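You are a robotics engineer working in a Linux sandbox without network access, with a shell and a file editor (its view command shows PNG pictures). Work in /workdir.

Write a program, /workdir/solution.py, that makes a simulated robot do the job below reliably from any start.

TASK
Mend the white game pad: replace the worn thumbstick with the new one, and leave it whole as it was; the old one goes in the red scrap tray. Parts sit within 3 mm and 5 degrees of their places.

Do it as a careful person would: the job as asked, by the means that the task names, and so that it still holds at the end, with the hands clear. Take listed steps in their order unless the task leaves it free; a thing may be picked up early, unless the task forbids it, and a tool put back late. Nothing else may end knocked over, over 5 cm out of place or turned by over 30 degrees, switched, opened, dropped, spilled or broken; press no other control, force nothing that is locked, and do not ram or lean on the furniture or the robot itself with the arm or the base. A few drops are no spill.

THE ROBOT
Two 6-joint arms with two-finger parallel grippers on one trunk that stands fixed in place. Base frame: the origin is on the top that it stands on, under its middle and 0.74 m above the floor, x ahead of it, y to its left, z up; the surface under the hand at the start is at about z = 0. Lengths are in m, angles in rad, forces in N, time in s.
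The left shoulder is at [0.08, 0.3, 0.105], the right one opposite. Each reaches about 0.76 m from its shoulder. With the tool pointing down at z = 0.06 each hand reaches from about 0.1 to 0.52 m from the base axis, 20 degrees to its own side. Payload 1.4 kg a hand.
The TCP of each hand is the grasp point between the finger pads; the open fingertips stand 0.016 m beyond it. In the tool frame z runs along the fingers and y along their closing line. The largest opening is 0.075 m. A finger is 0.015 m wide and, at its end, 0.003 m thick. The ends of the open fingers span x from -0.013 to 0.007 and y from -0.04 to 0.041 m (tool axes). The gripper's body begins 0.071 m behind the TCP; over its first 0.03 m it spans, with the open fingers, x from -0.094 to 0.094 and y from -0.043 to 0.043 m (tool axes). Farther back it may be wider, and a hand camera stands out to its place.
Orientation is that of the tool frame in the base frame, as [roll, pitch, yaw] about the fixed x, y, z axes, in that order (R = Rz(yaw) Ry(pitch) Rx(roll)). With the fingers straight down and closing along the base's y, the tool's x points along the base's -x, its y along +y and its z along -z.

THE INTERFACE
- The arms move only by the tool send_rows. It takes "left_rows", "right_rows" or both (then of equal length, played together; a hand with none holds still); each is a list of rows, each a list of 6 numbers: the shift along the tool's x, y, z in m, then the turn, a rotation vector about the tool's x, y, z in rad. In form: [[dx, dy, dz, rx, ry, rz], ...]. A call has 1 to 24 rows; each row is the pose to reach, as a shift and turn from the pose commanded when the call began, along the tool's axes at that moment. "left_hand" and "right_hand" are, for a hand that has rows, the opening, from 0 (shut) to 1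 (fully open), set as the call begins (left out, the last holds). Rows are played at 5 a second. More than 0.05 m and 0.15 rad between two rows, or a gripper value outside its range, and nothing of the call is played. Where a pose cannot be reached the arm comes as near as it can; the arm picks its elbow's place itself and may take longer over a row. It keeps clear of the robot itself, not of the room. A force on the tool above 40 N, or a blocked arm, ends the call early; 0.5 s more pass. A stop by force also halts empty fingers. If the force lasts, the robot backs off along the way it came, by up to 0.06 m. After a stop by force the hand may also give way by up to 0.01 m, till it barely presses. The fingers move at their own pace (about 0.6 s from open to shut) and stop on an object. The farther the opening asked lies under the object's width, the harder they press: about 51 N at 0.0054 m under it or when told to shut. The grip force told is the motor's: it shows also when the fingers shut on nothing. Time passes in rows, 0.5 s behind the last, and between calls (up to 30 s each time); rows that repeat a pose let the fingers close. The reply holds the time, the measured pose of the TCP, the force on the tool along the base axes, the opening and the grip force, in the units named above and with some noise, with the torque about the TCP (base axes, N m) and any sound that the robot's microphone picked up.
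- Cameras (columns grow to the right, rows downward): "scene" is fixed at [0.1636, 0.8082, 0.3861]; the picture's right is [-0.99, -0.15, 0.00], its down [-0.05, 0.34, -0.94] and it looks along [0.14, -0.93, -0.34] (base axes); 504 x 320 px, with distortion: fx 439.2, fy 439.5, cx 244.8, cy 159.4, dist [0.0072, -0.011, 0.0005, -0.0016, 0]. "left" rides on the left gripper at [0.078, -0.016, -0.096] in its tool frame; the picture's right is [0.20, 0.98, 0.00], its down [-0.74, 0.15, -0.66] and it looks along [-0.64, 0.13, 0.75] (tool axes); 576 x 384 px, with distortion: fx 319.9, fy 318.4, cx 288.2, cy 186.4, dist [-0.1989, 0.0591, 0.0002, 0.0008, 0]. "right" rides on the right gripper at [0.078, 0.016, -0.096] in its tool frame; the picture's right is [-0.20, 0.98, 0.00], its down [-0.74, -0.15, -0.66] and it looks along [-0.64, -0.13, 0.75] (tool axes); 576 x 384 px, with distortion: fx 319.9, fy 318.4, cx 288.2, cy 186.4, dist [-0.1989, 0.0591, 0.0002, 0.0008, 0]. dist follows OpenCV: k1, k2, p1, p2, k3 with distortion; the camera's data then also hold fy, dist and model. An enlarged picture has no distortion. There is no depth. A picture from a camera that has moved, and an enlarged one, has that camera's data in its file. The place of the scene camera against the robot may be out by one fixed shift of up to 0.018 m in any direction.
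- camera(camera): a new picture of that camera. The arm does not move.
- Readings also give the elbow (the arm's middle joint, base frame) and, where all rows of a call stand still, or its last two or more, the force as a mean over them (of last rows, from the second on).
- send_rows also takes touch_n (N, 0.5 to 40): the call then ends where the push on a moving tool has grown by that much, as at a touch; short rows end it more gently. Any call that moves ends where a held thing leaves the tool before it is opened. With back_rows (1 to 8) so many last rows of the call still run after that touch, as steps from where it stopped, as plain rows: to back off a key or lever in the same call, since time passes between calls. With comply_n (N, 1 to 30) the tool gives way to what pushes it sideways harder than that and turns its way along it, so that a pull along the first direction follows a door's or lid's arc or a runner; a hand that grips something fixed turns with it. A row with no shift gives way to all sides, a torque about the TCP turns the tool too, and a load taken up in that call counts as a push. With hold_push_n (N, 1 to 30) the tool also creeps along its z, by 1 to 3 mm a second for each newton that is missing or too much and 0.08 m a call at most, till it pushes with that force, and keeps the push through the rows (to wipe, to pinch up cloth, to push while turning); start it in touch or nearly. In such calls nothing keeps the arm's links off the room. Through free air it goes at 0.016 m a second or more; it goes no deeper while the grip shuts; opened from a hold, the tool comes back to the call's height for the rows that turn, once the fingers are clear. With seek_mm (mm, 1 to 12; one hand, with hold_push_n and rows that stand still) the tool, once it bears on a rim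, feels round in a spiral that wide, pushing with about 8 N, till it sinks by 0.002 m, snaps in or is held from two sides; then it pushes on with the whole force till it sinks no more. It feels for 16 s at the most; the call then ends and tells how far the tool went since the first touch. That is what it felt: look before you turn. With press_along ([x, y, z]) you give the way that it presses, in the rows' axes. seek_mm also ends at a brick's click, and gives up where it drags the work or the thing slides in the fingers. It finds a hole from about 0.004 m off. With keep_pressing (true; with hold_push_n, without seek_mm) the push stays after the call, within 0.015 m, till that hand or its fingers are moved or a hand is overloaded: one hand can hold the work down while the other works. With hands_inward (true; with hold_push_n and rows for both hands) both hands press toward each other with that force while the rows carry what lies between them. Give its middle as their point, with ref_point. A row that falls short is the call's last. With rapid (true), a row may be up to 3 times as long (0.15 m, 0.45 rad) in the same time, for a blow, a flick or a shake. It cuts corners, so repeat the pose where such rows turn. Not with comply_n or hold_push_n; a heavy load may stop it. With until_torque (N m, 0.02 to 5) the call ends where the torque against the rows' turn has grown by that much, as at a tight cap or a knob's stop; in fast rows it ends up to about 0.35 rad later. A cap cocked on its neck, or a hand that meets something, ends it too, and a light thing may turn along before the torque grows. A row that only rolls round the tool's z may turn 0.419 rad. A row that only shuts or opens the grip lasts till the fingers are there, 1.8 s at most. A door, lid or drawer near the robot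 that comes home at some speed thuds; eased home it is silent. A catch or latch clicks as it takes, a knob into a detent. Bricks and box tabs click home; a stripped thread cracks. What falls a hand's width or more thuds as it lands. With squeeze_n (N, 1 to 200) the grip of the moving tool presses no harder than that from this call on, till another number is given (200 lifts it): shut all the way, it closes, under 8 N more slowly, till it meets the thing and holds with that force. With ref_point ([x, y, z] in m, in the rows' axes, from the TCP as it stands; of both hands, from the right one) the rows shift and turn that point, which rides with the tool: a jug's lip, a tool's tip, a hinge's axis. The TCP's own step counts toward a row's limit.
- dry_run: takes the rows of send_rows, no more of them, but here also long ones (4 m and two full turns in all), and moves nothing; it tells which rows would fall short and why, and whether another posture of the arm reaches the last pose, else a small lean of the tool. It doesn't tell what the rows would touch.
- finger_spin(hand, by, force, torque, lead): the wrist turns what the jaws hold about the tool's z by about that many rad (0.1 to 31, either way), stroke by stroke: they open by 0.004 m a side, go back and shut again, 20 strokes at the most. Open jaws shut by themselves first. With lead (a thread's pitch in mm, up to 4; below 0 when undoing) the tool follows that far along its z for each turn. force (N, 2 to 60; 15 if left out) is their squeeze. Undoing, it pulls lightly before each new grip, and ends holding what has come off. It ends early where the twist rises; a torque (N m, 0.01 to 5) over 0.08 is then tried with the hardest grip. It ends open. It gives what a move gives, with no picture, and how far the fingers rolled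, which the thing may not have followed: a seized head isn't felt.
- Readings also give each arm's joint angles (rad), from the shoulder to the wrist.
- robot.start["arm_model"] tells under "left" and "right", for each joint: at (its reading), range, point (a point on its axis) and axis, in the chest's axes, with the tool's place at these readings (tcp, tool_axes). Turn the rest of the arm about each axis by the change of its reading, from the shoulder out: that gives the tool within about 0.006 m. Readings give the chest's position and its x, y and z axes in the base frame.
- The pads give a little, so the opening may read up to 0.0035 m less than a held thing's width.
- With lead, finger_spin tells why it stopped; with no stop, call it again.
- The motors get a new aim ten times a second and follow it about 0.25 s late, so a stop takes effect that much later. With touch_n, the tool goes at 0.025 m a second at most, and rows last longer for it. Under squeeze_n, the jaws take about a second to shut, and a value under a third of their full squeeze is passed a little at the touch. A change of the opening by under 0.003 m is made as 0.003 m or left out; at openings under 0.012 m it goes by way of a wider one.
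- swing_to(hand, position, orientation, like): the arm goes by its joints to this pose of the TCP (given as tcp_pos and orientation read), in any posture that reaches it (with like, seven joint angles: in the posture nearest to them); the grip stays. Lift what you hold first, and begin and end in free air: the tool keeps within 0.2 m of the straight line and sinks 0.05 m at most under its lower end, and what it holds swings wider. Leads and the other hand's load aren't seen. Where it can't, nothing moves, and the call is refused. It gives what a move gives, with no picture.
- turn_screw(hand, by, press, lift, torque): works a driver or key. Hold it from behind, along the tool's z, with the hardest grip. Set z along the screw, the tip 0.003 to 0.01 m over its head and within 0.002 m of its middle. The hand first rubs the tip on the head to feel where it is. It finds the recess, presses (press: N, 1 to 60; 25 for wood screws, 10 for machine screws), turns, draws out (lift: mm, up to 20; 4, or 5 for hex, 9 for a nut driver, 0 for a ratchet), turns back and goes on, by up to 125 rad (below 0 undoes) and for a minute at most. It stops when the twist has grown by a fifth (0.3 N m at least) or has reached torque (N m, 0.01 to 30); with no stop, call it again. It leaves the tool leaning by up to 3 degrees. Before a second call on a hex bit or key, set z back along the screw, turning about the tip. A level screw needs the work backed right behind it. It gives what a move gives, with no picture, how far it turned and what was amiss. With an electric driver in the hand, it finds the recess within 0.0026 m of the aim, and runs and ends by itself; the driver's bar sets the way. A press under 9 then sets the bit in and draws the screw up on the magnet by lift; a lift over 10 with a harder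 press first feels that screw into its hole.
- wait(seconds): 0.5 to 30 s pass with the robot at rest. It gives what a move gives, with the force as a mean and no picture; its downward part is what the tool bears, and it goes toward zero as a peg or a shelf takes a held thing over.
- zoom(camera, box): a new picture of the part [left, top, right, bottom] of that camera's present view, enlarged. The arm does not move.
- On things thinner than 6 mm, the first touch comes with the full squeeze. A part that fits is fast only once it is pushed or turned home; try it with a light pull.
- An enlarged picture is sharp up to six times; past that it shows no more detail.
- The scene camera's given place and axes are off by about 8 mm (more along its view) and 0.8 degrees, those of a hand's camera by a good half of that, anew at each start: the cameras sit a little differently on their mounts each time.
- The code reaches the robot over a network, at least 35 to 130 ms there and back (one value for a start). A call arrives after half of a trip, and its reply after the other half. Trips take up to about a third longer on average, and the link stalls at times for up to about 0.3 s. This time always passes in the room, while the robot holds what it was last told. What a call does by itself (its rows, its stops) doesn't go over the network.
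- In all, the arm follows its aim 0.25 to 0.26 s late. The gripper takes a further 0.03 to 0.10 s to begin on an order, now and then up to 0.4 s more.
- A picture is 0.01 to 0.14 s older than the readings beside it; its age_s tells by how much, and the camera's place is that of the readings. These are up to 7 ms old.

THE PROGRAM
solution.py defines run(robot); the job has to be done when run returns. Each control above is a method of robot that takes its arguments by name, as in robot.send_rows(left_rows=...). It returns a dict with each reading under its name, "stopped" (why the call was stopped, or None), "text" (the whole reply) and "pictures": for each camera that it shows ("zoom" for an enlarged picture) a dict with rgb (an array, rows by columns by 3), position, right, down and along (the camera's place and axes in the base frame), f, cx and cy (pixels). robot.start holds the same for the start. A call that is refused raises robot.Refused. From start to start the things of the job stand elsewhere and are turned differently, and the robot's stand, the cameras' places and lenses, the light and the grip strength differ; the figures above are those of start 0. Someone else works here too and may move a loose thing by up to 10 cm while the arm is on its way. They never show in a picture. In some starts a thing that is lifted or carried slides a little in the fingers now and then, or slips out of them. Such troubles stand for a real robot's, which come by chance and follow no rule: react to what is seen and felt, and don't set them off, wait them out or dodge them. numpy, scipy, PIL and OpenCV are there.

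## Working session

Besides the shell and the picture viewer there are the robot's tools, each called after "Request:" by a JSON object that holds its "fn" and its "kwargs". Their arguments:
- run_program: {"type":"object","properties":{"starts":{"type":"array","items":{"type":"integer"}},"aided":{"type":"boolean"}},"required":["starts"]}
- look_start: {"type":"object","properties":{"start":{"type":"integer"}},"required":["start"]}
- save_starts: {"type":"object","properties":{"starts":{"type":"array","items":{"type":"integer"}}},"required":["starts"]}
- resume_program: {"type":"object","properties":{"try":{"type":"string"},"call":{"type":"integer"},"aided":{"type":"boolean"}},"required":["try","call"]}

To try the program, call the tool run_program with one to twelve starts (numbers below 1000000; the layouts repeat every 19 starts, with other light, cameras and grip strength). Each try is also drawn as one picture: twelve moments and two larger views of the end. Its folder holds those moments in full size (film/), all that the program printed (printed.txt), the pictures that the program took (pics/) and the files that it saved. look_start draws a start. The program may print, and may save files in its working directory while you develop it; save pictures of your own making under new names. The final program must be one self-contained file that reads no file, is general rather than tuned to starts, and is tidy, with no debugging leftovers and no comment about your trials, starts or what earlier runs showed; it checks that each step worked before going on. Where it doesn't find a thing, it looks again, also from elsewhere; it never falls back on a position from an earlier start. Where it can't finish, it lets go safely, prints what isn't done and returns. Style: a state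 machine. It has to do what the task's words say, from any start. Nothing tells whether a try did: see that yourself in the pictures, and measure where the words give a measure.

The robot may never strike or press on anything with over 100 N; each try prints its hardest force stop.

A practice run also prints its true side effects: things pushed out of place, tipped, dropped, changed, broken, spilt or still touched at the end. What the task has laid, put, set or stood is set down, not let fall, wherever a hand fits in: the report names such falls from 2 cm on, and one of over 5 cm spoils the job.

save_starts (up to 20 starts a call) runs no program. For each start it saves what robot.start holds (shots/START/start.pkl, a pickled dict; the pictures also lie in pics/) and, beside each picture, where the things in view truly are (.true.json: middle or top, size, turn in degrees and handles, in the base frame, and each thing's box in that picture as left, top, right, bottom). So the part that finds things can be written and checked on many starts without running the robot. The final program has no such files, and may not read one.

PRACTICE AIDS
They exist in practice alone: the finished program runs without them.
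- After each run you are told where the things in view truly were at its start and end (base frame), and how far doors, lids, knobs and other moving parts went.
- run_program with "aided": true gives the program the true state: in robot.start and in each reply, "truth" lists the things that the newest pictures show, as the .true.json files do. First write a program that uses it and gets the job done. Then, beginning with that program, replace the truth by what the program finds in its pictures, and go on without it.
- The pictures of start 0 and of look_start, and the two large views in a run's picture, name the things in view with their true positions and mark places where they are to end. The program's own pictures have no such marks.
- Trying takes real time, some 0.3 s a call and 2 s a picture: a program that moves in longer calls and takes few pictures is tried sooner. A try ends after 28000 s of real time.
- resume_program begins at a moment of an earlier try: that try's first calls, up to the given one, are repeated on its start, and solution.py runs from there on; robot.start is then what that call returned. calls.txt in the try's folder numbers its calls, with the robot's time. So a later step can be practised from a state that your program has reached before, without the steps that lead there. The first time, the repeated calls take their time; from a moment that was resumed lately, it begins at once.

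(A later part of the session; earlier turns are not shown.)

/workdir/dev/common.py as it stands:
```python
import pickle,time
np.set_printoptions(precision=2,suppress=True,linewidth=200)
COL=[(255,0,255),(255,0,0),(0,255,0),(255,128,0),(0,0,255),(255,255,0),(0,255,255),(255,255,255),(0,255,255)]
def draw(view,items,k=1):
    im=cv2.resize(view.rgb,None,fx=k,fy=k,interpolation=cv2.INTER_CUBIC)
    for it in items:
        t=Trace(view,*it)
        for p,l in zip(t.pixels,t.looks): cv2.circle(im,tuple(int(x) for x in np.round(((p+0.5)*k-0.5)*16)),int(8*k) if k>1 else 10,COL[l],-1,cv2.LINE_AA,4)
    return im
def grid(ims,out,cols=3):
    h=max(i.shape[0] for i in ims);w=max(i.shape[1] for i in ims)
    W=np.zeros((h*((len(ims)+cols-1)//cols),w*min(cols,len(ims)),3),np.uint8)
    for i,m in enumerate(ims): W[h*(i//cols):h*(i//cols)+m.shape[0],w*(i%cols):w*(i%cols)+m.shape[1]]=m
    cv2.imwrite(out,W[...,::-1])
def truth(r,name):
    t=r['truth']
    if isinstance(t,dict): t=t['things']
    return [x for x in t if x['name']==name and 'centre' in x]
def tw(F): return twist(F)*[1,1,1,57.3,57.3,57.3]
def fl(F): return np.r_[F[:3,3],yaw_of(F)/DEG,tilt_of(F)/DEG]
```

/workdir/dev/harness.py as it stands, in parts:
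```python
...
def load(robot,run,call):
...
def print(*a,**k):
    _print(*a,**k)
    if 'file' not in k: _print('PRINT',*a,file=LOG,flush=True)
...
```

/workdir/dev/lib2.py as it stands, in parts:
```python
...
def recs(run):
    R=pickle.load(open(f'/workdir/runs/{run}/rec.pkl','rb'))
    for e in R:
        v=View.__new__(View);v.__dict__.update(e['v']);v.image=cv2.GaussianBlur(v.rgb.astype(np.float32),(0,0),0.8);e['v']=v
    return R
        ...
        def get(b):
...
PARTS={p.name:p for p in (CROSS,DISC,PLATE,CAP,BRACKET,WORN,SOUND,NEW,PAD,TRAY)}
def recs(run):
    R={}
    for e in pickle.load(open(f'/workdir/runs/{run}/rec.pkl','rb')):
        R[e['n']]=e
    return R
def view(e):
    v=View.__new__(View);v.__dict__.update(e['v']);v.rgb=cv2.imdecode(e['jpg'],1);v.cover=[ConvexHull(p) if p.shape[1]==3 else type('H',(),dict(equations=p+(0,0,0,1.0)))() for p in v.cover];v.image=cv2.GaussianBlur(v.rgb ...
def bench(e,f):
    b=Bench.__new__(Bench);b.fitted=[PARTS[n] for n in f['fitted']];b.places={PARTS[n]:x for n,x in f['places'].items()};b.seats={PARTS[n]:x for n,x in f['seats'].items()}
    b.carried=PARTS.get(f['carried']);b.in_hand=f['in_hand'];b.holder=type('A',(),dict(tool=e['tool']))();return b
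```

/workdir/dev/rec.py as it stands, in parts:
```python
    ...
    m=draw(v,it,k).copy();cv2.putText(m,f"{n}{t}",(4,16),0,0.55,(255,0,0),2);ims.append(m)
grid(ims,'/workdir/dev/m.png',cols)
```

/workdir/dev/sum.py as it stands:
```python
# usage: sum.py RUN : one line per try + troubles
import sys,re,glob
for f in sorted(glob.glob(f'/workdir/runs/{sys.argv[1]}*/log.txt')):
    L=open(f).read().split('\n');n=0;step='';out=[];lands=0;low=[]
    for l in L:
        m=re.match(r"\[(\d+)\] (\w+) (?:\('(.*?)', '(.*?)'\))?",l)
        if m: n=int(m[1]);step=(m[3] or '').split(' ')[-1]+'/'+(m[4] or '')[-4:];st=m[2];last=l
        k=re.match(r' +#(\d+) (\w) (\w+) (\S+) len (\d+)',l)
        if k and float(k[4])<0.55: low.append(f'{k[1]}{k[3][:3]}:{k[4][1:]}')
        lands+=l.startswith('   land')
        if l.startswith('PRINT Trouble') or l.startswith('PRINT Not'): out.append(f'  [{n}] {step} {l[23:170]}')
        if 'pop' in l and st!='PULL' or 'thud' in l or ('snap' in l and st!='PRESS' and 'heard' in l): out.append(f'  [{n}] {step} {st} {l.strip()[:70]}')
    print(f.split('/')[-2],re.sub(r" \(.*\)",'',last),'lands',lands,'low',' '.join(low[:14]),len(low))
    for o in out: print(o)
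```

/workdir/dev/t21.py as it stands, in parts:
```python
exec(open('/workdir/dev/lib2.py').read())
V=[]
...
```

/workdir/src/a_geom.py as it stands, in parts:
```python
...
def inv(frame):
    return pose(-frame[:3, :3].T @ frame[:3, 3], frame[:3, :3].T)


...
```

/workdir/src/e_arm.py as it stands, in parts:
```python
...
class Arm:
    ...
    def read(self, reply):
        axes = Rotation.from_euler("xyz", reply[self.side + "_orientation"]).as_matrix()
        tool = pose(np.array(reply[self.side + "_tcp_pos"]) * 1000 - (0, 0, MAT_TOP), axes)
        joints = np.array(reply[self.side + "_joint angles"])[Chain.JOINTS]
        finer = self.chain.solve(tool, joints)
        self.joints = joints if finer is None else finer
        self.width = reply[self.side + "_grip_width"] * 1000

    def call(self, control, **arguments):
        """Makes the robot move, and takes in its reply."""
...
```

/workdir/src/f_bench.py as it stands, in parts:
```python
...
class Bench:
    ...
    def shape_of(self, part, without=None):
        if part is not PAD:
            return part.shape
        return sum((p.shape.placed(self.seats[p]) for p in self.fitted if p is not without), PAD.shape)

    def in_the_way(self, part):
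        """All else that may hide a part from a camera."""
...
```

Request:
{"fn": "run_program", "kwargs": {"starts": [22,24,25,26,27,28,31,32], "aided": true}}

```text
start 22: the program ran to its end; ended at 776 s after 494 calls; force stops 0; side effects: none; picture: runs/040_start22/film.png
truly, at the start (base frame, m): game pad body middle [0.301, 0.108, 0.029], turned -103.0 degrees; thumbstick middle [0.311, 0.079, 0.041], turned -103.0 degrees; face plate middle [0.323, 0.103, 0.033], turned -103.0 degrees; direction cross middle [0.343, 0.15, 0.051], turned -103.0 degrees; button disc middle [0.321, 0.051, 0.052], turned -103.0 degrees; worn thumbstick middle [0.322, 0.13, 0.041], turned -103.0 degrees; red scrap tray top [0.355, -0.24, 0.01], turned -90.0 degrees; red scrap tray middle [0.355, -0.24, 0.019], turned -90.0 degrees; black video plug middle [0.399, 0.5, 0.006], turned 180.0 degrees; black video plug middle [0.361, 0.5, 0.006], turned -180.0 degrees; white usb plug middle [0.436, 0.5, 0.006], turned -180.0 degrees; yellow network plug middle [0.324, 0.498, 0.007], turned 180.0 degrees; white usb plug middle [0.474, 0.5, 0.006], turned 180.0 degrees; yellow network plug middle [0.286, 0.498, 0.007], turned -180.0 degrees; blue usb plug middle [0.511, 0.5, 0.006], turned -180.0 degrees; green audio plug middle [0.249, 0.498, 0.006], turned 180.0 degrees
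truly, at the end (base frame, m): game pad body middle [0.299, 0.104, 0.029], turned -103.0 degrees; thumbstick middle [0.32, 0.127, 0.041], turned -13.0 degrees; thumbstick middle [0.309, 0.076, 0.041], turned -103.0 degrees; stick bracket middle [0.319, 0.101, 0.029], turned -103.0 degrees; face plate middle [0.322, 0.099, 0.033], turned -103.0 degrees; direction cross middle [0.341, 0.147, 0.051], turned -102.0 degrees; button disc middle [0.319, 0.048, 0.052], turned -103.0 degrees; worn thumbstick middle [0.353, -0.24, 0.031], turned 0.0 degrees; red scrap tray top [0.355, -0.24, 0.01], turned -90.0 degrees; red scrap tray middle [0.355, -0.24, 0.019], turned -90.0 degrees; yellow network plug middle [0.324, 0.498, 0.007], turned 180.0 degrees; black video plug middle [0.361, 0.5, 0.006], turned -180.0 degrees; yellow network plug middle [0.286, 0.498, 0.007], turned -180.0 degrees; black video plug middle [0.399, 0.5, 0.006], turned 180.0 degrees; green audio plug middle [0.249, 0.498, 0.006], turned 180.0 degrees; white usb plug middle [0.436, 0.5, 0.006], turned -180.0 degrees
Done: new thumbstick aside
Done: game pad to the work place
Done: direction cross aside
Done: button disc aside
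Done: face plate aside
Done: lock cap aside
Done: stick bracket aside
Done: worn thumbstick into the tray
Done: new thumbstick onto its seat
Done: stick bracket onto its seat
Trouble in state 'fit': the lock cap is not in the fingers as it should be
Done: lock cap onto its seat
Done: face plate onto its seat
Done: direction cross onto its seat
Done: button disc onto its seat
Done: game pad back
The game pad is mended.

start 24: the program ran to its end; ended at 761 s after 466 calls; force stops 0; side effects: none; picture: runs/040_start24/film.png
truly, at the start (base frame, m): game pad body middle [0.387, 0.072, 0.029], turned -92.0 degrees; thumbstick middle [0.275, -0.045, 0.027], turned -90.0 degrees; thumbstick middle [0.402, 0.046, 0.041], turned -92.0 degrees; face plate middle [0.41, 0.072, 0.033], turned -92.0 degrees; direction cross middle [0.42, 0.122, 0.051], turned -92.0 degrees; button disc middle [0.417, 0.02, 0.052], turned -92.0 degrees; worn thumbstick middle [0.403, 0.098, 0.041], turned -92.0 degrees; red scrap tray top [0.355, -0.14, 0.01], turned -90.0 degrees; red scrap tray middle [0.355, -0.14, 0.019], turned -90.0 degrees; beige work mat middle [0.355, 0.115, 0.003], turned -90.0 degrees; game pad leaflet middle [0.683, 0.144, 0.133], turned -87.0 degrees; black video plug middle [0.399, 0.6, 0.006], turned 180.0 degrees; white usb plug middle [0.436, 0.6, 0.006], turned -180.0 degrees; black video plug middle [0.361, 0.6, 0.006], turned -180.0 degrees; yellow network plug middle [0.324, 0.598, 0.007], turned 180.0 degrees; white usb plug middle [0.474, 0.6, 0.006], turned 180.0 degrees
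truly, at the end (base frame, m): game pad body middle [0.381, 0.074, 0.029], turned -92.0 degrees; thumbstick middle [0.398, 0.099, 0.041], turned -92.0 degrees; thumbstick middle [0.395, 0.047, 0.041], turned -92.0 degrees; stick bracket middle [0.401, 0.072, 0.029], turned -92.0 degrees; face plate middle [0.403, 0.073, 0.033], turned -92.0 degrees; direction cross middle [0.414, 0.123, 0.051], turned -92.0 degrees; button disc middle [0.411, 0.021, 0.052], turned -92.0 degrees; worn thumbstick middle [0.359, -0.141, 0.031], turned -1.0 degrees; red scrap tray top [0.355, -0.14, 0.01], turned -90.0 degrees; red scrap tray middle [0.355, -0.14, 0.019], turned -90.0 degrees; beige work mat middle [0.355, 0.115, 0.003], turned -90.0 degrees; green audio plug middle [0.249, 0.598, 0.006], turned 180.0 degrees; green audio plug middle [0.211, 0.598, 0.006], turned -180.0 degrees; white usb plug middle [0.436, 0.6, 0.006], turned -180.0 degrees; white usb plug middle [0.474, 0.6, 0.006], turned 180.0 degrees; blue usb plug middle [0.511, 0.6, 0.006], turned -180.0 degrees
Done: new thumbstick aside
Done: game pad to the work place
Done: direction cross aside
Done: button disc aside
Done: face plate aside
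Done: lock cap aside
Done: stick bracket aside
Done: worn thumbstick into the tray
Done: new thumbstick onto its seat
Done: stick bracket onto its seat
Done: lock cap onto its seat
Done: face plate onto its seat
Done: direction cross onto its seat
Done: button disc onto its seat
Done: game pad back
The game pad is mended.

start 25: the program ran to its end; ended at 697 s after 440 calls; force stops 0; side effects: none; picture: runs/040_start25/film.png
truly, at the start (base frame, m): game pad body middle [0.256, 0.154, 0.029], turned -94.0 degrees; thumbstick middle [0.225, -0.095, 0.027], turned -90.0 degrees; thumbstick middle [0.27, 0.127, 0.041], turned -94.0 degrees; face plate middle [0.279, 0.152, 0.033], turned -94.0 degrees; direction cross middle [0.291, 0.203, 0.051], turned -94.0 degrees; button disc middle [0.285, 0.101, 0.052], turned -94.0 degrees; worn thumbstick middle [0.274, 0.179, 0.041], turned -94.0 degrees; red scrap tray middle [0.305, -0.19, 0.019], turned -90.0 degrees; game pad leaflet middle [0.592, 0.118, 0.133], turned -93.0 degrees; beige work mat middle [0.305, 0.065, 0.003], turned -90.0 degrees; white usb plug middle [0.386, 0.55, 0.006], turned -180.0 degrees; white usb plug middle [0.424, 0.55, 0.006], turned 180.0 degrees; black video plug middle [0.349, 0.55, 0.006], turned 180.0 degrees; blue usb plug middle [0.461, 0.55, 0.006], turned -180.0 degrees; black video plug middle [0.311, 0.55, 0.006], turned -180.0 degrees; blue usb plug middle [0.499, 0.55, 0.006], turned 180.0 degrees
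truly, at the end (base frame, m): game pad body middle [0.256, 0.156, 0.029], turned -94.0 degrees; thumbstick middle [0.273, 0.181, 0.041], turned 176.0 degrees; thumbstick middle [0.27, 0.129, 0.041], turned -94.0 degrees; stick bracket middle [0.276, 0.155, 0.029], turned -94.0 degrees; face plate middle [0.279, 0.154, 0.033], turned -94.0 degrees; direction cross middle [0.291, 0.204, 0.052], turned -94.0 degrees; button disc middle [0.284, 0.103, 0.052], turned -94.0 degrees; worn thumbstick middle [0.303, -0.19, 0.031], turned 2.0 degrees; red scrap tray top [0.305, -0.19, 0.01], turned -90.0 degrees; red scrap tray middle [0.305, -0.19, 0.019], turned -90.0 degrees; black video plug middle [0.311, 0.55, 0.006], turned -180.0 degrees; black video plug middle [0.349, 0.55, 0.006], turned 180.0 degrees; yellow network plug middle [0.274, 0.548, 0.007], turned 180.0 degrees; white usb plug middle [0.386, 0.55, 0.006], turned -180.0 degrees; yellow network plug middle [0.236, 0.548, 0.007], turned -180.0 degrees; white usb plug middle [0.424, 0.55, 0.006], turned 180.0 degrees
Done: new thumbstick aside
Done: game pad to the work place
Done: direction cross aside
Done: button disc aside
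Done: face plate aside
Done: lock cap aside
Done: stick bracket aside
Done: worn thumbstick into the tray
Done: new thumbstick onto its seat
Done: stick bracket onto its seat
Done: lock cap onto its seat
Done: face plate onto its seat
Done: direction cross onto its seat
Done: button disc onto its seat
Done: game pad back
The game pad is mended.

start 26: the program ran to its end; ended at 683 s after 436 calls; force stops 0; side effects: none; picture: runs/040_start26/film.png
truly, at the start (base frame, m): game pad body middle [0.312, 0.186, 0.029], turned -42.0 degrees; thumbstick middle [0.225, -0.095, 0.027], turned -90.0 degrees; thumbstick middle [0.342, 0.18, 0.041], turned -42.0 degrees; face plate middle [0.327, 0.203, 0.033], turned -42.0 degrees; direction cross middle [0.295, 0.243, 0.051], turned -42.0 degrees; button disc middle [0.371, 0.175, 0.052], turned -42.0 degrees; worn thumbstick middle [0.303, 0.215, 0.041], turned -42.0 degrees; red scrap tray middle [0.305, -0.19, 0.019], turned -90.0 degrees; beige work mat middle [0.305, 0.065, 0.003], turned -90.0 degrees; white usb plug middle [0.386, 0.55, 0.006], turned -180.0 degrees; white usb plug middle [0.424, 0.55, 0.006], turned 180.0 degrees; black video plug middle [0.349, 0.55, 0.006], turned 180.0 degrees; blue usb plug middle [0.461, 0.55, 0.006], turned -180.0 degrees; blue usb plug middle [0.499, 0.55, 0.006], turned 180.0 degrees; game pad leaflet middle [0.606, 0.052, 0.133], turned -95.0 degrees; white usb lead middle [0.405, 0.671, 0.003]
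truly, at the end (base frame, m): game pad body middle [0.309, 0.188, 0.029], turned -42.0 degrees; thumbstick middle [0.3, 0.217, 0.041], turned -132.0 degrees; thumbstick middle [0.339, 0.182, 0.041], turned -42.0 degrees; stick bracket middle [0.322, 0.203, 0.029], turned -42.0 degrees; face plate middle [0.324, 0.205, 0.033], turned -42.0 degrees; direction cross middle [0.292, 0.246, 0.052], turned -41.0 degrees; button disc middle [0.368, 0.178, 0.052], turned -42.0 degrees; worn thumbstick middle [0.305, -0.189, 0.031], turned -1.0 degrees; red scrap tray top [0.305, -0.19, 0.01], turned -90.0 degrees; red scrap tray middle [0.305, -0.19, 0.019], turned -90.0 degrees; black video plug middle [0.349, 0.55, 0.006], turned 180.0 degrees; white usb plug middle [0.386, 0.55, 0.006], turned -180.0 degrees; white usb plug middle [0.424, 0.55, 0.006], turned 180.0 degrees; blue usb plug middle [0.461, 0.55, 0.006], turned -180.0 degrees; beige work mat middle [0.305, 0.065, 0.003], turned -90.0 degrees; blue usb plug middle [0.499, 0.55, 0.006], turned 180.0 degrees
Done: new thumbstick aside
Done: game pad to the work place
Done: direction cross aside
Done: button disc aside
Done: face plate aside
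Done: lock cap aside
Done: stick bracket aside
Done: worn thumbstick into the tray
Done: new thumbstick onto its seat
Done: stick bracket onto its seat
Done: lock cap onto its seat
Done: face plate onto its seat
Done: direction cross onto its seat
Trouble in state 'press': the left arm was stopped: left hand out of reach, approached as far as the arm can: row 2 (row 2: joint 4 at its end (1 is at the shoulder); short by 0.009 m and 0.017 rad)
Done: button disc onto its seat
Done: game pad back
The game pad is mended.

start 27: the program ran to its end; ended at 712 s after 449 calls; force stops 0; side effects: none; picture: runs/040_start27/film.png
truly, at the start (base frame, m): game pad body middle [0.313, 0.152, 0.029], turned -109.0 degrees; thumbstick middle [0.275, -0.145, 0.027], turned -90.0 degrees; thumbstick middle [0.32, 0.123, 0.041], turned -109.0 degrees; face plate middle [0.335, 0.145, 0.033], turned -109.0 degrees; direction cross middle [0.36, 0.19, 0.051], turned -109.0 degrees; button disc middle [0.327, 0.094, 0.052], turned -109.0 degrees; worn thumbstick middle [0.336, 0.172, 0.041], turned -109.0 degrees; red scrap tray top [0.355, -0.24, 0.01], turned -90.0 degrees; red scrap tray middle [0.355, -0.24, 0.019], turned -90.0 degrees; black video plug middle [0.399, 0.5, 0.006], turned 180.0 degrees; black video plug middle [0.361, 0.5, 0.006], turned -180.0 degrees; white usb plug middle [0.436, 0.5, 0.006], turned -180.0 degrees; yellow network plug middle [0.324, 0.498, 0.007], turned 180.0 degrees; white usb plug middle [0.474, 0.5, 0.006], turned 180.0 degrees; blue usb plug middle [0.511, 0.5, 0.006], turned -180.0 degrees; blue usb plug middle [0.549, 0.5, 0.006], turned 180.0 degrees
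truly, at the end (base frame, m): game pad body middle [0.308, 0.152, 0.029], turned -109.0 degrees; thumbstick middle [0.331, 0.172, 0.041], turned -19.0 degrees; thumbstick middle [0.314, 0.123, 0.041], turned -109.0 degrees; stick bracket middle [0.327, 0.146, 0.029], turned -109.0 degrees; face plate middle [0.329, 0.145, 0.033], turned -109.0 degrees; direction cross middle [0.354, 0.19, 0.051], turned -109.0 degrees; button disc middle [0.321, 0.094, 0.052], turned -109.0 degrees; worn thumbstick middle [0.354, -0.242, 0.031], turned -1.0 degrees; red scrap tray top [0.355, -0.24, 0.01], turned -90.0 degrees; red scrap tray middle [0.355, -0.24, 0.019], turned -90.0 degrees; yellow network plug middle [0.324, 0.498, 0.007], turned 180.0 degrees; black video plug middle [0.361, 0.5, 0.006], turned -180.0 degrees; black video plug middle [0.399, 0.5, 0.006], turned 180.0 degrees; white usb plug middle [0.436, 0.5, 0.006], turned -180.0 degrees; white usb plug middle [0.474, 0.5, 0.006], turned 180.0 degrees; blue usb plug middle [0.511, 0.5, 0.006], turned -180.0 degrees
Done: new thumbstick aside
Done: game pad to the work place
Done: direction cross aside
Done: button disc aside
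Done: face plate aside
Done: lock cap aside
Done: stick bracket aside
Done: worn thumbstick into the tray
Done: new thumbstick onto its seat
Done: stick bracket onto its seat
Done: lock cap onto its seat
Done: face plate onto its seat
Done: direction cross onto its seat
Done: button disc onto its seat
Done: game pad back
The game pad is mended.

start 28: the program ran to its end; ended at 225 s after 122 calls; force stops 0; side effects: none; picture: runs/040_start28/film.png
truly, at the start (base frame, m): game pad body middle [0.405, 0.182, 0.029], turned -75.0 degrees; thumbstick middle [0.275, -0.045, 0.027], turned -90.0 degrees; thumbstick middle [0.427, 0.161, 0.041], turned -75.0 degrees; stick bracket middle [0.425, 0.187, 0.029], turned -75.0 degrees; face plate middle [0.427, 0.188, 0.033], turned -75.0 degrees; direction cross middle [0.423, 0.239, 0.051], turned -75.0 degrees; button disc middle [0.449, 0.141, 0.052], turned -75.0 degrees; worn thumbstick middle [0.414, 0.211, 0.041], turned -75.0 degrees; red scrap tray middle [0.355, -0.14, 0.019], turned -90.0 degrees; beige work mat middle [0.355, 0.115, 0.003], turned -90.0 degrees; black video plug middle [0.399, 0.6, 0.006], turned 180.0 degrees; black video plug middle [0.361, 0.6, 0.006], turned -180.0 degrees; white usb plug middle [0.436, 0.6, 0.006], turned -180.0 degrees; yellow network plug middle [0.324, 0.598, 0.007], turned 180.0 degrees; white usb plug middle [0.474, 0.6, 0.006], turned 180.0 degrees; game pad leaflet middle [0.668, 0.087, 0.133], turned -91.0 degrees
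truly, at the end (base frame, m): game pad body middle [0.307, 0.057, 0.029], turned -35.0 degrees; thumbstick middle [0.275, -0.045, 0.027], turned -90.0 degrees; thumbstick middle [0.337, 0.055, 0.041], turned -35.0 degrees; stick bracket middle [0.318, 0.073, 0.029], turned -35.0 degrees; face plate middle [0.32, 0.075, 0.033], turned -35.0 degrees; direction cross middle [0.242, 0.19, 0.011], turned -33.0 degrees; button disc middle [0.234, 0.254, 0.011], turned -34.0 degrees; worn thumbstick middle [0.294, 0.085, 0.041], turned -35.0 degrees; red scrap tray top [0.355, -0.14, 0.01], turned -90.0 degrees; beige work mat middle [0.355, 0.115, 0.003], turned -90.0 degrees; red scrap tray middle [0.355, -0.14, 0.019], turned -90.0 degrees; game pad leaflet middle [0.668, 0.087, 0.133], turned -91.0 degrees
Done: new thumbstick aside
Done: game pad to the work place
Done: direction cross aside
Done: button disc aside
Trouble in state 'steady': the right hand does not see the game pad
Trouble in state 'locate': the game pad is not where it was
Trouble in state 'locate': the game pad is not where it was
Trouble in state 'locate': the game pad is not where it was

start 31: the program ran to its end; ended at 395 s after 223 calls; force stops 0; side effects: gamepad body is still touched; gamepad keys is still touched; picture: runs/040_start31/film.png
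truly, at the start (base frame, m): game pad body middle [0.369, 0.054, 0.029], turned -74.0 degrees; thumbstick middle [0.225, -0.045, 0.027], turned -90.0 degrees; thumbstick middle [0.391, 0.034, 0.041], turned -74.0 degrees; face plate middle [0.39, 0.06, 0.033], turned -74.0 degrees; direction cross middle [0.385, 0.112, 0.051], turned -74.0 degrees; button disc middle [0.413, 0.014, 0.052], turned -74.0 degrees; worn thumbstick middle [0.377, 0.084, 0.041], turned -74.0 degrees; red scrap tray top [0.305, -0.14, 0.01], turned -90.0 degrees; red scrap tray middle [0.305, -0.14, 0.019], turned -90.0 degrees; beige work mat middle [0.305, 0.115, 0.003], turned -90.0 degrees; white usb plug middle [0.386, 0.6, 0.006], turned -180.0 degrees; white usb plug middle [0.424, 0.6, 0.006], turned 180.0 degrees; blue usb plug middle [0.461, 0.6, 0.006], turned -180.0 degrees; blue usb plug middle [0.499, 0.6, 0.006], turned 180.0 degrees; game pad leaflet middle [0.631, 0.018, 0.133], turned -77.0 degrees; blue work mat middle [0.29, 0.25, -0.259], turned -90.0 degrees
truly, at the end (base frame, m): game pad body middle [0.32, 0.057, 0.032], turned -43.0 degrees; thumbstick middle [0.226, -0.045, 0.027], turned -90.0 degrees; thumbstick middle [0.349, 0.05, 0.045], turned -44.0 degrees; stick bracket middle [0.333, 0.071, 0.032], turned -45.0 degrees; face plate middle [0.335, 0.073, 0.036], turned -43.0 degrees; direction cross middle [0.255, 0.192, 0.011], turned -40.0 degrees; button disc middle [0.378, 0.045, 0.057], turned -43.0 degrees; worn thumbstick middle [0.312, 0.086, 0.043], turned -44.0 degrees; red scrap tray top [0.306, -0.14, 0.01], turned -90.0 degrees; beige work mat middle [0.306, 0.115, 0.003], turned -90.0 degrees; red scrap tray middle [0.306, -0.14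, 0.019], turned -90.0 degrees; game pad leaflet middle [0.631, 0.018, 0.133], turned -77.0 degrees; blue work mat middle [0.29, 0.25, -0.259], turned -90.0 degrees
Done: new thumbstick aside
Done: game pad to the work place
Trouble in state 'pull': the direction cross does not come off
Done: direction cross aside
Trouble in state 'pull': the button disc does not come off
Trouble in state 'pull': the button disc does not come off
Trouble in state 'pull': the button disc does not come off
Trouble in state 'pull': the button disc does not come off

start 32: the program ran to its end; ended at 714 s after 466 calls; force stops 0; side effects: none; picture: runs/040_start32/film.png
truly, at the start (base frame, m): game pad body middle [0.356, 0.183, 0.029], turned -93.0 degrees; thumbstick middle [0.225, -0.095, 0.027], turned -90.0 degrees; thumbstick middle [0.37, 0.156, 0.041], turned -93.0 degrees; stick bracket middle [0.376, 0.182, 0.029], turned -93.0 degrees; face plate middle [0.378, 0.182, 0.033], turned -93.0 degrees; direction cross middle [0.39, 0.232, 0.051], turned -93.0 degrees; button disc middle [0.385, 0.13, 0.052], turned -93.0 degrees; worn thumbstick middle [0.373, 0.208, 0.041], turned -93.0 degrees; red scrap tray middle [0.305, -0.19, 0.019], turned -90.0 degrees; game pad leaflet middle [0.615, 0.127, 0.133], turned -97.0 degrees; beige work mat middle [0.305, 0.065, 0.003], turned -90.0 degrees; white usb plug middle [0.386, 0.55, 0.006], turned -180.0 degrees; white usb plug middle [0.424, 0.55, 0.006], turned 180.0 degrees; blue usb plug middle [0.461, 0.55, 0.006], turned -180.0 degrees; blue usb plug middle [0.499, 0.55, 0.006], turned 180.0 degrees; blue usb lead middle [0.48, 0.672, 0.003]
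truly, at the end (base frame, m): game pad body middle [0.348, 0.185, 0.029], turned -93.0 degrees; thumbstick middle [0.365, 0.211, 0.041], turned 177.0 degrees; thumbstick middle [0.362, 0.159, 0.041], turned -93.0 degrees; stick bracket middle [0.368, 0.185, 0.029], turned -93.0 degrees; face plate middle [0.37, 0.184, 0.033], turned -93.0 degrees; direction cross middle [0.382, 0.235, 0.051], turned -93.0 degrees; button disc middle [0.377, 0.133, 0.052], turned 176.0 degrees; worn thumbstick middle [0.307, -0.192, 0.031], turned 1.0 degrees; red scrap tray top [0.305, -0.19, 0.01], turned -90.0 degrees; red scrap tray middle [0.305, -0.19, 0.019], turned -90.0 degrees; white usb plug middle [0.386, 0.55, 0.006], turned -180.0 degrees; white usb plug middle [0.424, 0.55, 0.006], turned 180.0 degrees; blue usb plug middle [0.461, 0.55, 0.006], turned -180.0 degrees; beige work mat middle [0.305, 0.065, 0.003], turned -90.0 degrees; blue usb plug middle [0.499, 0.55, 0.006], turned 180.0 degrees; game pad leaflet middle [0.615, 0.127, 0.133], turned -97.0 degrees
Done: new thumbstick aside
Done: game pad to the work place
Done: direction cross aside
Done: button disc aside
Done: face plate aside
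Done: lock cap aside
Done: stick bracket aside
Done: worn thumbstick into the tray
Done: new thumbstick onto its seat
Done: stick bracket onto its seat
Done: lock cap onto its seat
Done: face plate onto its seat
Done: direction cross onto its seat
Trouble in state 'grasp': the left arm was stopped: left hand out of reach, approached as far as the arm can: row 4 (row 4: the arm would meet the robot's body; short by 0.004 m and 0.0 rad)
Done: button disc onto its seat
Done: game pad back
The game pad is mended.
```

```bash
cd /workdir; python3 dev/sum.py 040
```

```text
040_start22 [492] FINISH  t=769 real=952 lands 93 low 62cro:.54 120pad:.49 334cap:.30 407cro:.52 4
  [319] cap/seat 'fit': the lock cap is not in the fingers as it should be
040_start24 [465] FINISH  t=756 real=1019 lands 84 low 108pad:.48 110pad:.52 376cro:.51 3
040_start25 [438] FINISH  t=690 real=960 lands 65 low  0
  [303] cap/seat RELEASE call 305 send_rows ['heard: snap'] None
  [415] disc/seat PRESS call 421 send_rows ['heard: pop'] None
040_start26 [435] FINISH  t=679 real=930 lands 58 low  0
  [282] cap/seat RELEASE call 284 send_rows ['heard: snap'] None
  [398] disc/seat 'press': the left arm was stopped: left hand out of reach, approached as far as the arm can: row 2 (row 2: joint 4 at its end (1 is at the shoulder
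  [411] disc/seat PRESS call 418 send_rows ['heard: pop'] None
040_start27 [447] FINISH  t=705 real=915 lands 62 low  0
  [66] disc/side GRASP call 69 send_rows ['heard: pop'] None
040_start28 [122] GIVE_UP t=224 real=353 lands 6 low 63cro:.54 99pad:.40 107pad:.20 108pad:.20 114pad:.21 115pad:.22 121pad:.20 122pad:.21 8
  [95] plate/side 'steady': the right hand does not see the game pad
  [103] plate/side 'locate': the game pad is not where it was
  [112] plate/side 'locate': the game pad is not where it was
  [119] plate/side 'locate': the game pad is not where it was
040_start31 [223] GIVE_UP t=395 real=526 lands 17 low 18thu:.09 19thu:.14 20thu:.12 3
  [57] cross/side 'pull': the direction cross does not come off
  [127] disc/side 'pull': the button disc does not come off
  [156] disc/side 'pull': the button disc does not come off
  [188] disc/side 'pull': the button disc does not come off
  [218] disc/side 'pull': the button disc does not come off
040_start32 [465] FINISH  t=708 real=963 lands 66 low 103pad:.51 287cap:.52 304cap:.53 419dis:.51 421dis:.51 5
  [404] disc/seat 'grasp': the left arm was stopped: left hand out of reach, approached as far as the arm can: row 4 (row 4: the arm would meet the robot's body; sho
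```

```bash
cd /workdir && python3 dev/lg.py 040_start25 412 430 -v | cut -c1-100; python3 dev/lg.py 040_start26 410 425 -v | grep -v '^#\|^land'| cut -c1-100;  python3 dev/lg.py 040_start27 66 72 -v | cut -c1-100; python3 dev/lg.py 040_start28 88 108 -v | cut -c1-100; python3 dev/lg.py 040_start31 45 68 -v | cut -c1-100
```

```text
040_start25
[413] INSPECT t=654
#414 l pad 0.81 len 51 d [-1.2 -0. 0.5 0. 0.2 -0.1]
#415 l disc 0.80 len 92 d [-0.1 -0.1 -0.1 -0.6 0.1 -0.]
OFF button disc [-0.1 -0.1 -0.1 -0.6 0.1 -0.]
[415] PRESS t=654
land [-0.4 0.2 -1.9 0.1 -0.5 0.3] sag [-1. -1. -8. 7. -3. 0.]
#418 l pad 0.82 len 45 d [1.6 0.4 -0.1 0.1 -0.2 0.]
from z 71.2
dip 6 z 67.6 [-1.3 1.3 3.6]
call 420 send_rows ['heard: snap'] None
strain left -6 [-0.3 0.1 1.6 0. 0.1 0.] [-5.3 4.1 2.3]
call 421 send_rows ['heard: pop'] None
strain left 0.0 [-0.5 1.2 0.9 0. 0.2 -0.2] [0.4 -1. 1.3]
call 422 send_rows ['heard: snap'] None
grip (38,) w 37.9
[423] INSPECT t=667
#424 l pad 0.81 len 49 d [-0.3 0.4 -0.2 0. 0.1 0.2]
#425 l disc 0.83 len 82 d [-0. -0.1 -0.8 -0.4 0.4 -0.1]
OFF button disc [-0. -0.1 -0.8 -0.4 0.4 -0.1]
[425] NEXT t=667
PRINT Done: button disc onto its seat
[425] PLAN ('game pad', 'back') t=667 real=931
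way left [321. 75. 0. -35. 0.] -> [280. 150. 0. -96. 0.] True
[425] FIND t=667
#427 l pad 0.75 len 84 d [0.6 -3. 0.1 0.1 0.6 0.1]
[427] GRASP t=670
land [0.2 -0.7 -1.1 -0.1 0.1 -0.3] sag [-2. -0. -7. 4. -4. -3.]
#429 l pad 0.69 len 79 d [-0.6 -0.2 0.1 0.1 0.1 0.1]
grip (0, 45) w 57.8
[430] CARRY t=676
040_start26
OFF button disc [-0.1 -0.1 -0.1 -0.4 -0.7 -0.2]
[411] PRESS t=642
from z 69.8
dip 6 z 67.2 [-5.2 2.9 2.2]
strain left -6 [-0.1 0.4 0.5 -0. 0.1 -0.1] [-6. 4.3 3.5]
call 417 send_rows ['heard: snap'] None
strain left -10 [-0.2 -0.1 1.5 -0. 0.1 -0.1] [-6. 4.5 7.7]
call 418 send_rows ['heard: pop'] None
strain left 0.0 [-0.3 0.4 1.1 0.1 0.3 -0.1] [0.8 1.3 2.8]
call 419 send_rows ['heard: snap'] None
grip (38,) w 38.1
[420] INSPECT t=657
OFF button disc [-0.2 -0.1 -0.7 -0.4 -0.4 -0.3]
[422] NEXT t=657
PRINT Done: button disc onto its seat
[422] PLAN ('game pad', 'back') t=657 real=901
way left [326. 71. 0. -36. 0.] -> [331. 203. 0. -43. 0.] True
[422] FIND t=657
[424] GRASP t=660
040_start27
#66 l pad 0.75 len 57 d [0.2 -2.6 3.4 -0.2 -0.4 -0.6]
[66] STEADY t=130
[66] GRASP t=130
land [-0.2 0.4 0.8 0.1 0.1 0.1] sag [-0. -1. -5. 7. -1. -2.]
#68 l pad 0.75 len 59 d [1.1 -0.2 -0.2 -0.1 -0.2 0.1]
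call 69 send_rows ['heard: pop'] None
grip (0, 45) w 22.5
[69] PULL t=135
strain left 6 [-0.2 0.2 -6.5 0.1 -0.8 0.1] [1.9 -1.1 -3.]
#71 l disc 0.71 len 73 d [0.5 -0. 0. 0. -1.3 0.1]
#72 l pad 0.74 len 46 d [-0.2 0.9 0.1 0. -0. 0.]
MEASURE [1.1 0.5 5.7 -0.2 -1.9 0.2]
[72] LIFT t=137
040_start28
#89 l disc 0.72 len 100 d [-0.2 0.4 -3. -0.2 0.8 -0.3]
[89] NEXT t=160
PRINT Done: button disc aside
[89] PLAN ('face plate', 'aside') t=160 real=281
way left [322. 71. 14. -35. 0.] -> [365. 200. 0. -35. 0.] True
[89] FIND t=160
strain right 0 [0.1 -3.1 1.8 0.8 0.5 0.] [0.6 1.3 0.4]
#95 l pad 0.69 len 81 d [-0.1 0.5 5.1 0.1 -0.2 0.2]
[95] STEADY t=177
#99 r pad 0.40 len 50 d [-4.8 6.7 1.9 0.2 0.6 5.1]
PRINT Trouble in state 'steady': the right hand does not see the game pad
[99] RECOVER t=187
grip (75,) w 74.5
[103] LOCATE t=192
#107 l pad 0.20 len 90 d [0.2 0.3 -0.8 -0. 0.1 0.3]
#108 l pad 0.20 len 90 d [0.1 0.4 -0.9 0.1 0.3 0.4]
PRINT Trouble in state 'locate': the game pad is not where it was
[108] RECOVER t=203
grip (75,) w 74.5
040_start31
#47 r pad 0.69 len 75 d [-0. -3.6 1.1 1. 0.6 -4.7]
#49 r pad 0.66 len 64 d [-1.1 -1.4 -0.3 0. -0. -0.]
from z 48.8
dip 4 z 43.8 [0.4 -0.5 3.8]
strain right -10.0 [3.9 37.5 6.2 -7.1 0.7 -1.1] [-2.4 1. 6.3]
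[52] GRASP t=110
land [-1.3 0.4 1.2 0.2 0.1 0.2] sag [-0. -4. -2. 5. -3. 2.]
#54 l pad 0.77 len 62 d [0.3 -1.1 -0.8 -0. -0. -0.2]
land [-0.6 1. -0.1 -0.2 -0.3 0.1] sag [0. -2. -3. 7. -5. 2.]
#56 l pad 0.77 len 63 d [0.4 0.2 0.3 -0. -0.1 0.1]
grip (0, 45) w 22.0
[57] PULL t=118
strain left 6 [0.2 0.8 -3.8 0.1 -0.5 -0.1] [4.9 -3.9 -3.4]
strain left 9 [4.1 0.7 -5.8 -0. 0.4 -0.1] [2.3 -1.6 -4.5]
#60 l cross 0.70 len 65 d [0.6 0.2 -0.8 -0.4 -0.3 -0.2]
#61 l pad 0.60 len 37 d [-4.9 0.9 3.3 -0. -0.3 0.1]
MEASURE [0.9 0.7 1.9 -0.3 0.6 -0.1]
PRINT Trouble in state 'pull': the direction cross does not come off
[61] RECOVER t=121
strain right 0 [-0.1 -0.5 1.1 0.3 0.2 0.1] [-0.4 -0.5 -0.9]
[63] UNLOAD t=126
grip (36,) w 36.1
[65] LOCATE t=129
```

```bash
cd /workdir && cat > dev/rec2.py <<'E'
# usage: rec2.py cols scale run:call[r] ...
exec(open('/workdir/dev/lib2.py').read())
cols=int(sys.argv[1]);k=float(sys.argv[2]);ims=[];C={}
for a in sys.argv[3:]:
    run,a=a.split(':');run=[os.path.basename(p) for p in glob.glob(f'/workdir/runs/{run.replace("_","_start")}')][0]
    if run not in C: C[run]=recs(run)
    R=C[run];n=int(a.rstrip('r'));n=min(R,key=lambda x:abs(x-n));e=R[n];v=view(e);it=[];t=''
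    for f in e['fits'][:0 if a[-1]=='r' else None]:
        b=bench(e,f);p=PARTS[f['part']];it.append((b.shape_of(p),f['frame'],b.in_the_way(p)));t+=' %s %.2f'%(p.name.split()[-1],f['score'])
    m=draw(v,it,k).copy();cv2.putText(m,f"{run[9:]}:{n}{t}",(4,16),0,0.55,(255,0,0),2);ims.append(m)
grid(ims,'/workdir/dev/m.png',cols)
E
python3 dev/rec2.py 3 1 040_22:334 040_22:120 040_28:99 040_24:108 040_24:376 040_32:419
```

```text
(no output)
```

View /workdir/dev/m.png

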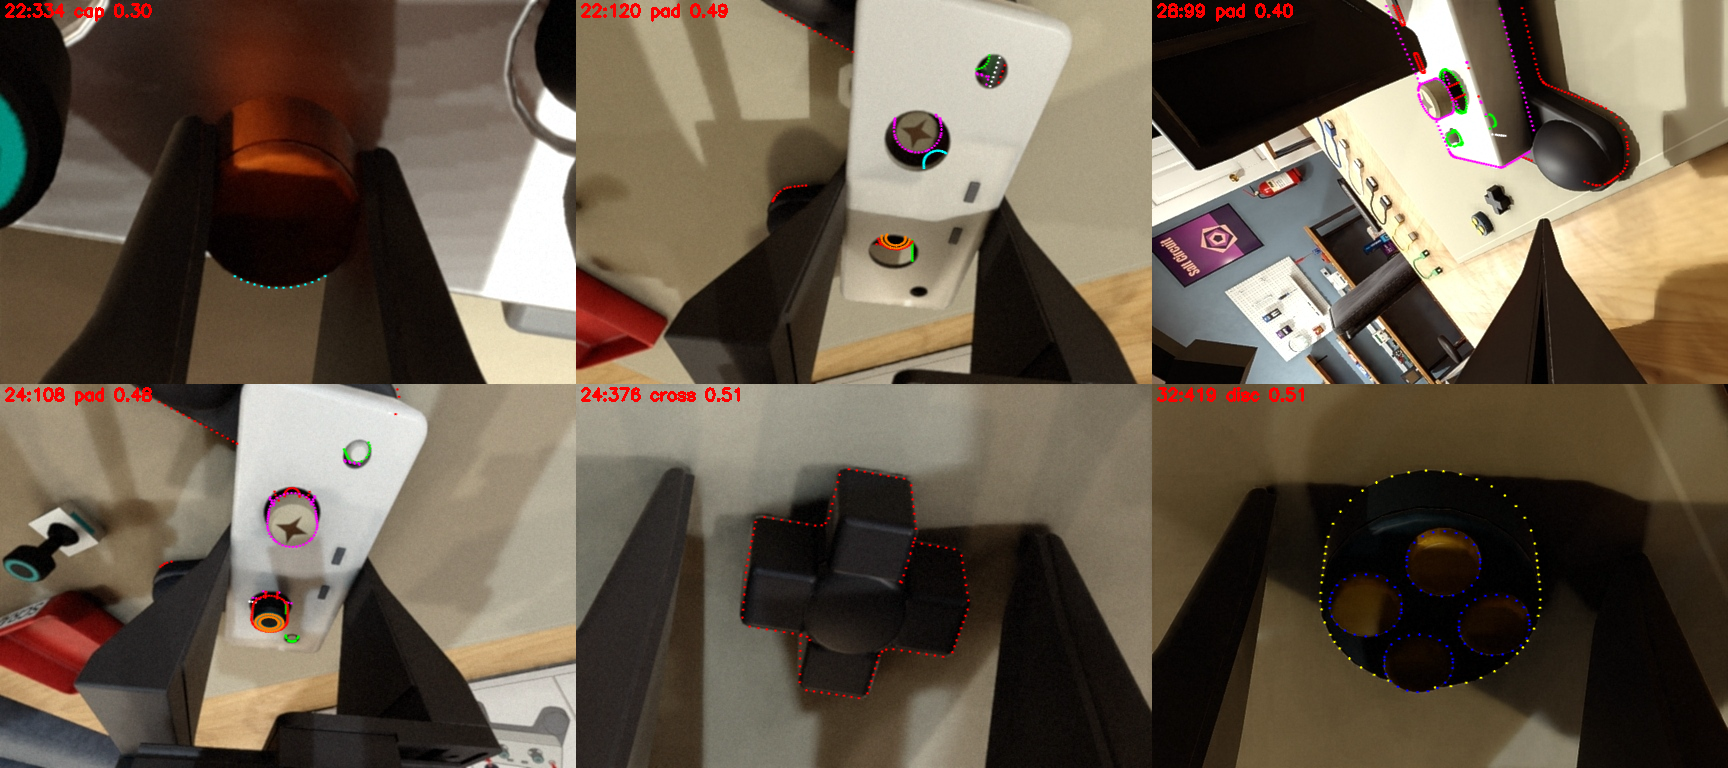

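```bash
cd /workdir && cat > dev/t22.py <<'E'
exec(open('/workdir/dev/lib2.py').read())
for r in sorted(glob.glob(f'runs/{sys.argv[1]}*')):
    R=recs(r.split('/')[1]);out=[]
    for n,e in R.items():
        for f in e['fits']:
            d=tw(inv(f['guess'])@f['frame'])
            if f['part']==f['carried'] and (np.abs(d[:3]).max()>1.8 or np.abs(d[3:]).max()>2.5): out.append(f"{n}{f['part'].split()[-1]}{d.round(1)}")
    print(r[5:],*out)
E
python3 dev/t22.py 04; python3 dev/t22.py 039; python3 - <<'E'
import json,glob
for n in (0,1,2,3):
    t=json.load(open(glob.glob(f'/workdir/shots/{n}/pics/*scene.true.json')[0]))
    t=t['things'] if isinstance(t,dict) else t
    print([(x['name'],x.get('centre'),x.get('size')) for x in t if 'mat' in x['name'] or 'leaflet' in x['name']])
E
```

```text
040_start22 138cap[-0.3  1.4 -1.9 -0.1  0.1  0. ] 184bracket[-0.2 -0.  -5.2 -0.7 -1.  -0.1] 360plate[ 0.8 -0.3 -6.7 -0.3 -1.8  0.3]
040_start24 136cap[-0.3  1.1 -1.9  0.3 -0.  -0. ]
040_start25
040_start26
040_start27
040_start28
040_start31 192disc[ 0.3 -0.1 -0.5 -0.  -3.3  0. ]
040_start32
039_start1
039_start10
039_start11 139cap[-0.3  1.  -1.9 -0.5  0.   0. ]
039_start2 196thumbstick[ 0.8  0.  -2.3  0.1  0.8 -0.1]
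039_start3
039_start4
[('beige work mat', [0.305, 0.115, 0.003], [0.66, 0.3, 0.006]), ('game pad leaflet', [0.589, 0.149, 0.133], [0.42, 0.193, 0.265])]
[]
[('beige work mat', [0.305, 0.065, 0.003], [0.66, 0.3, 0.006]), ('game pad leaflet', [0.619, -0.033, 0.133], [0.42, 0.193, 0.265])]
[]
```

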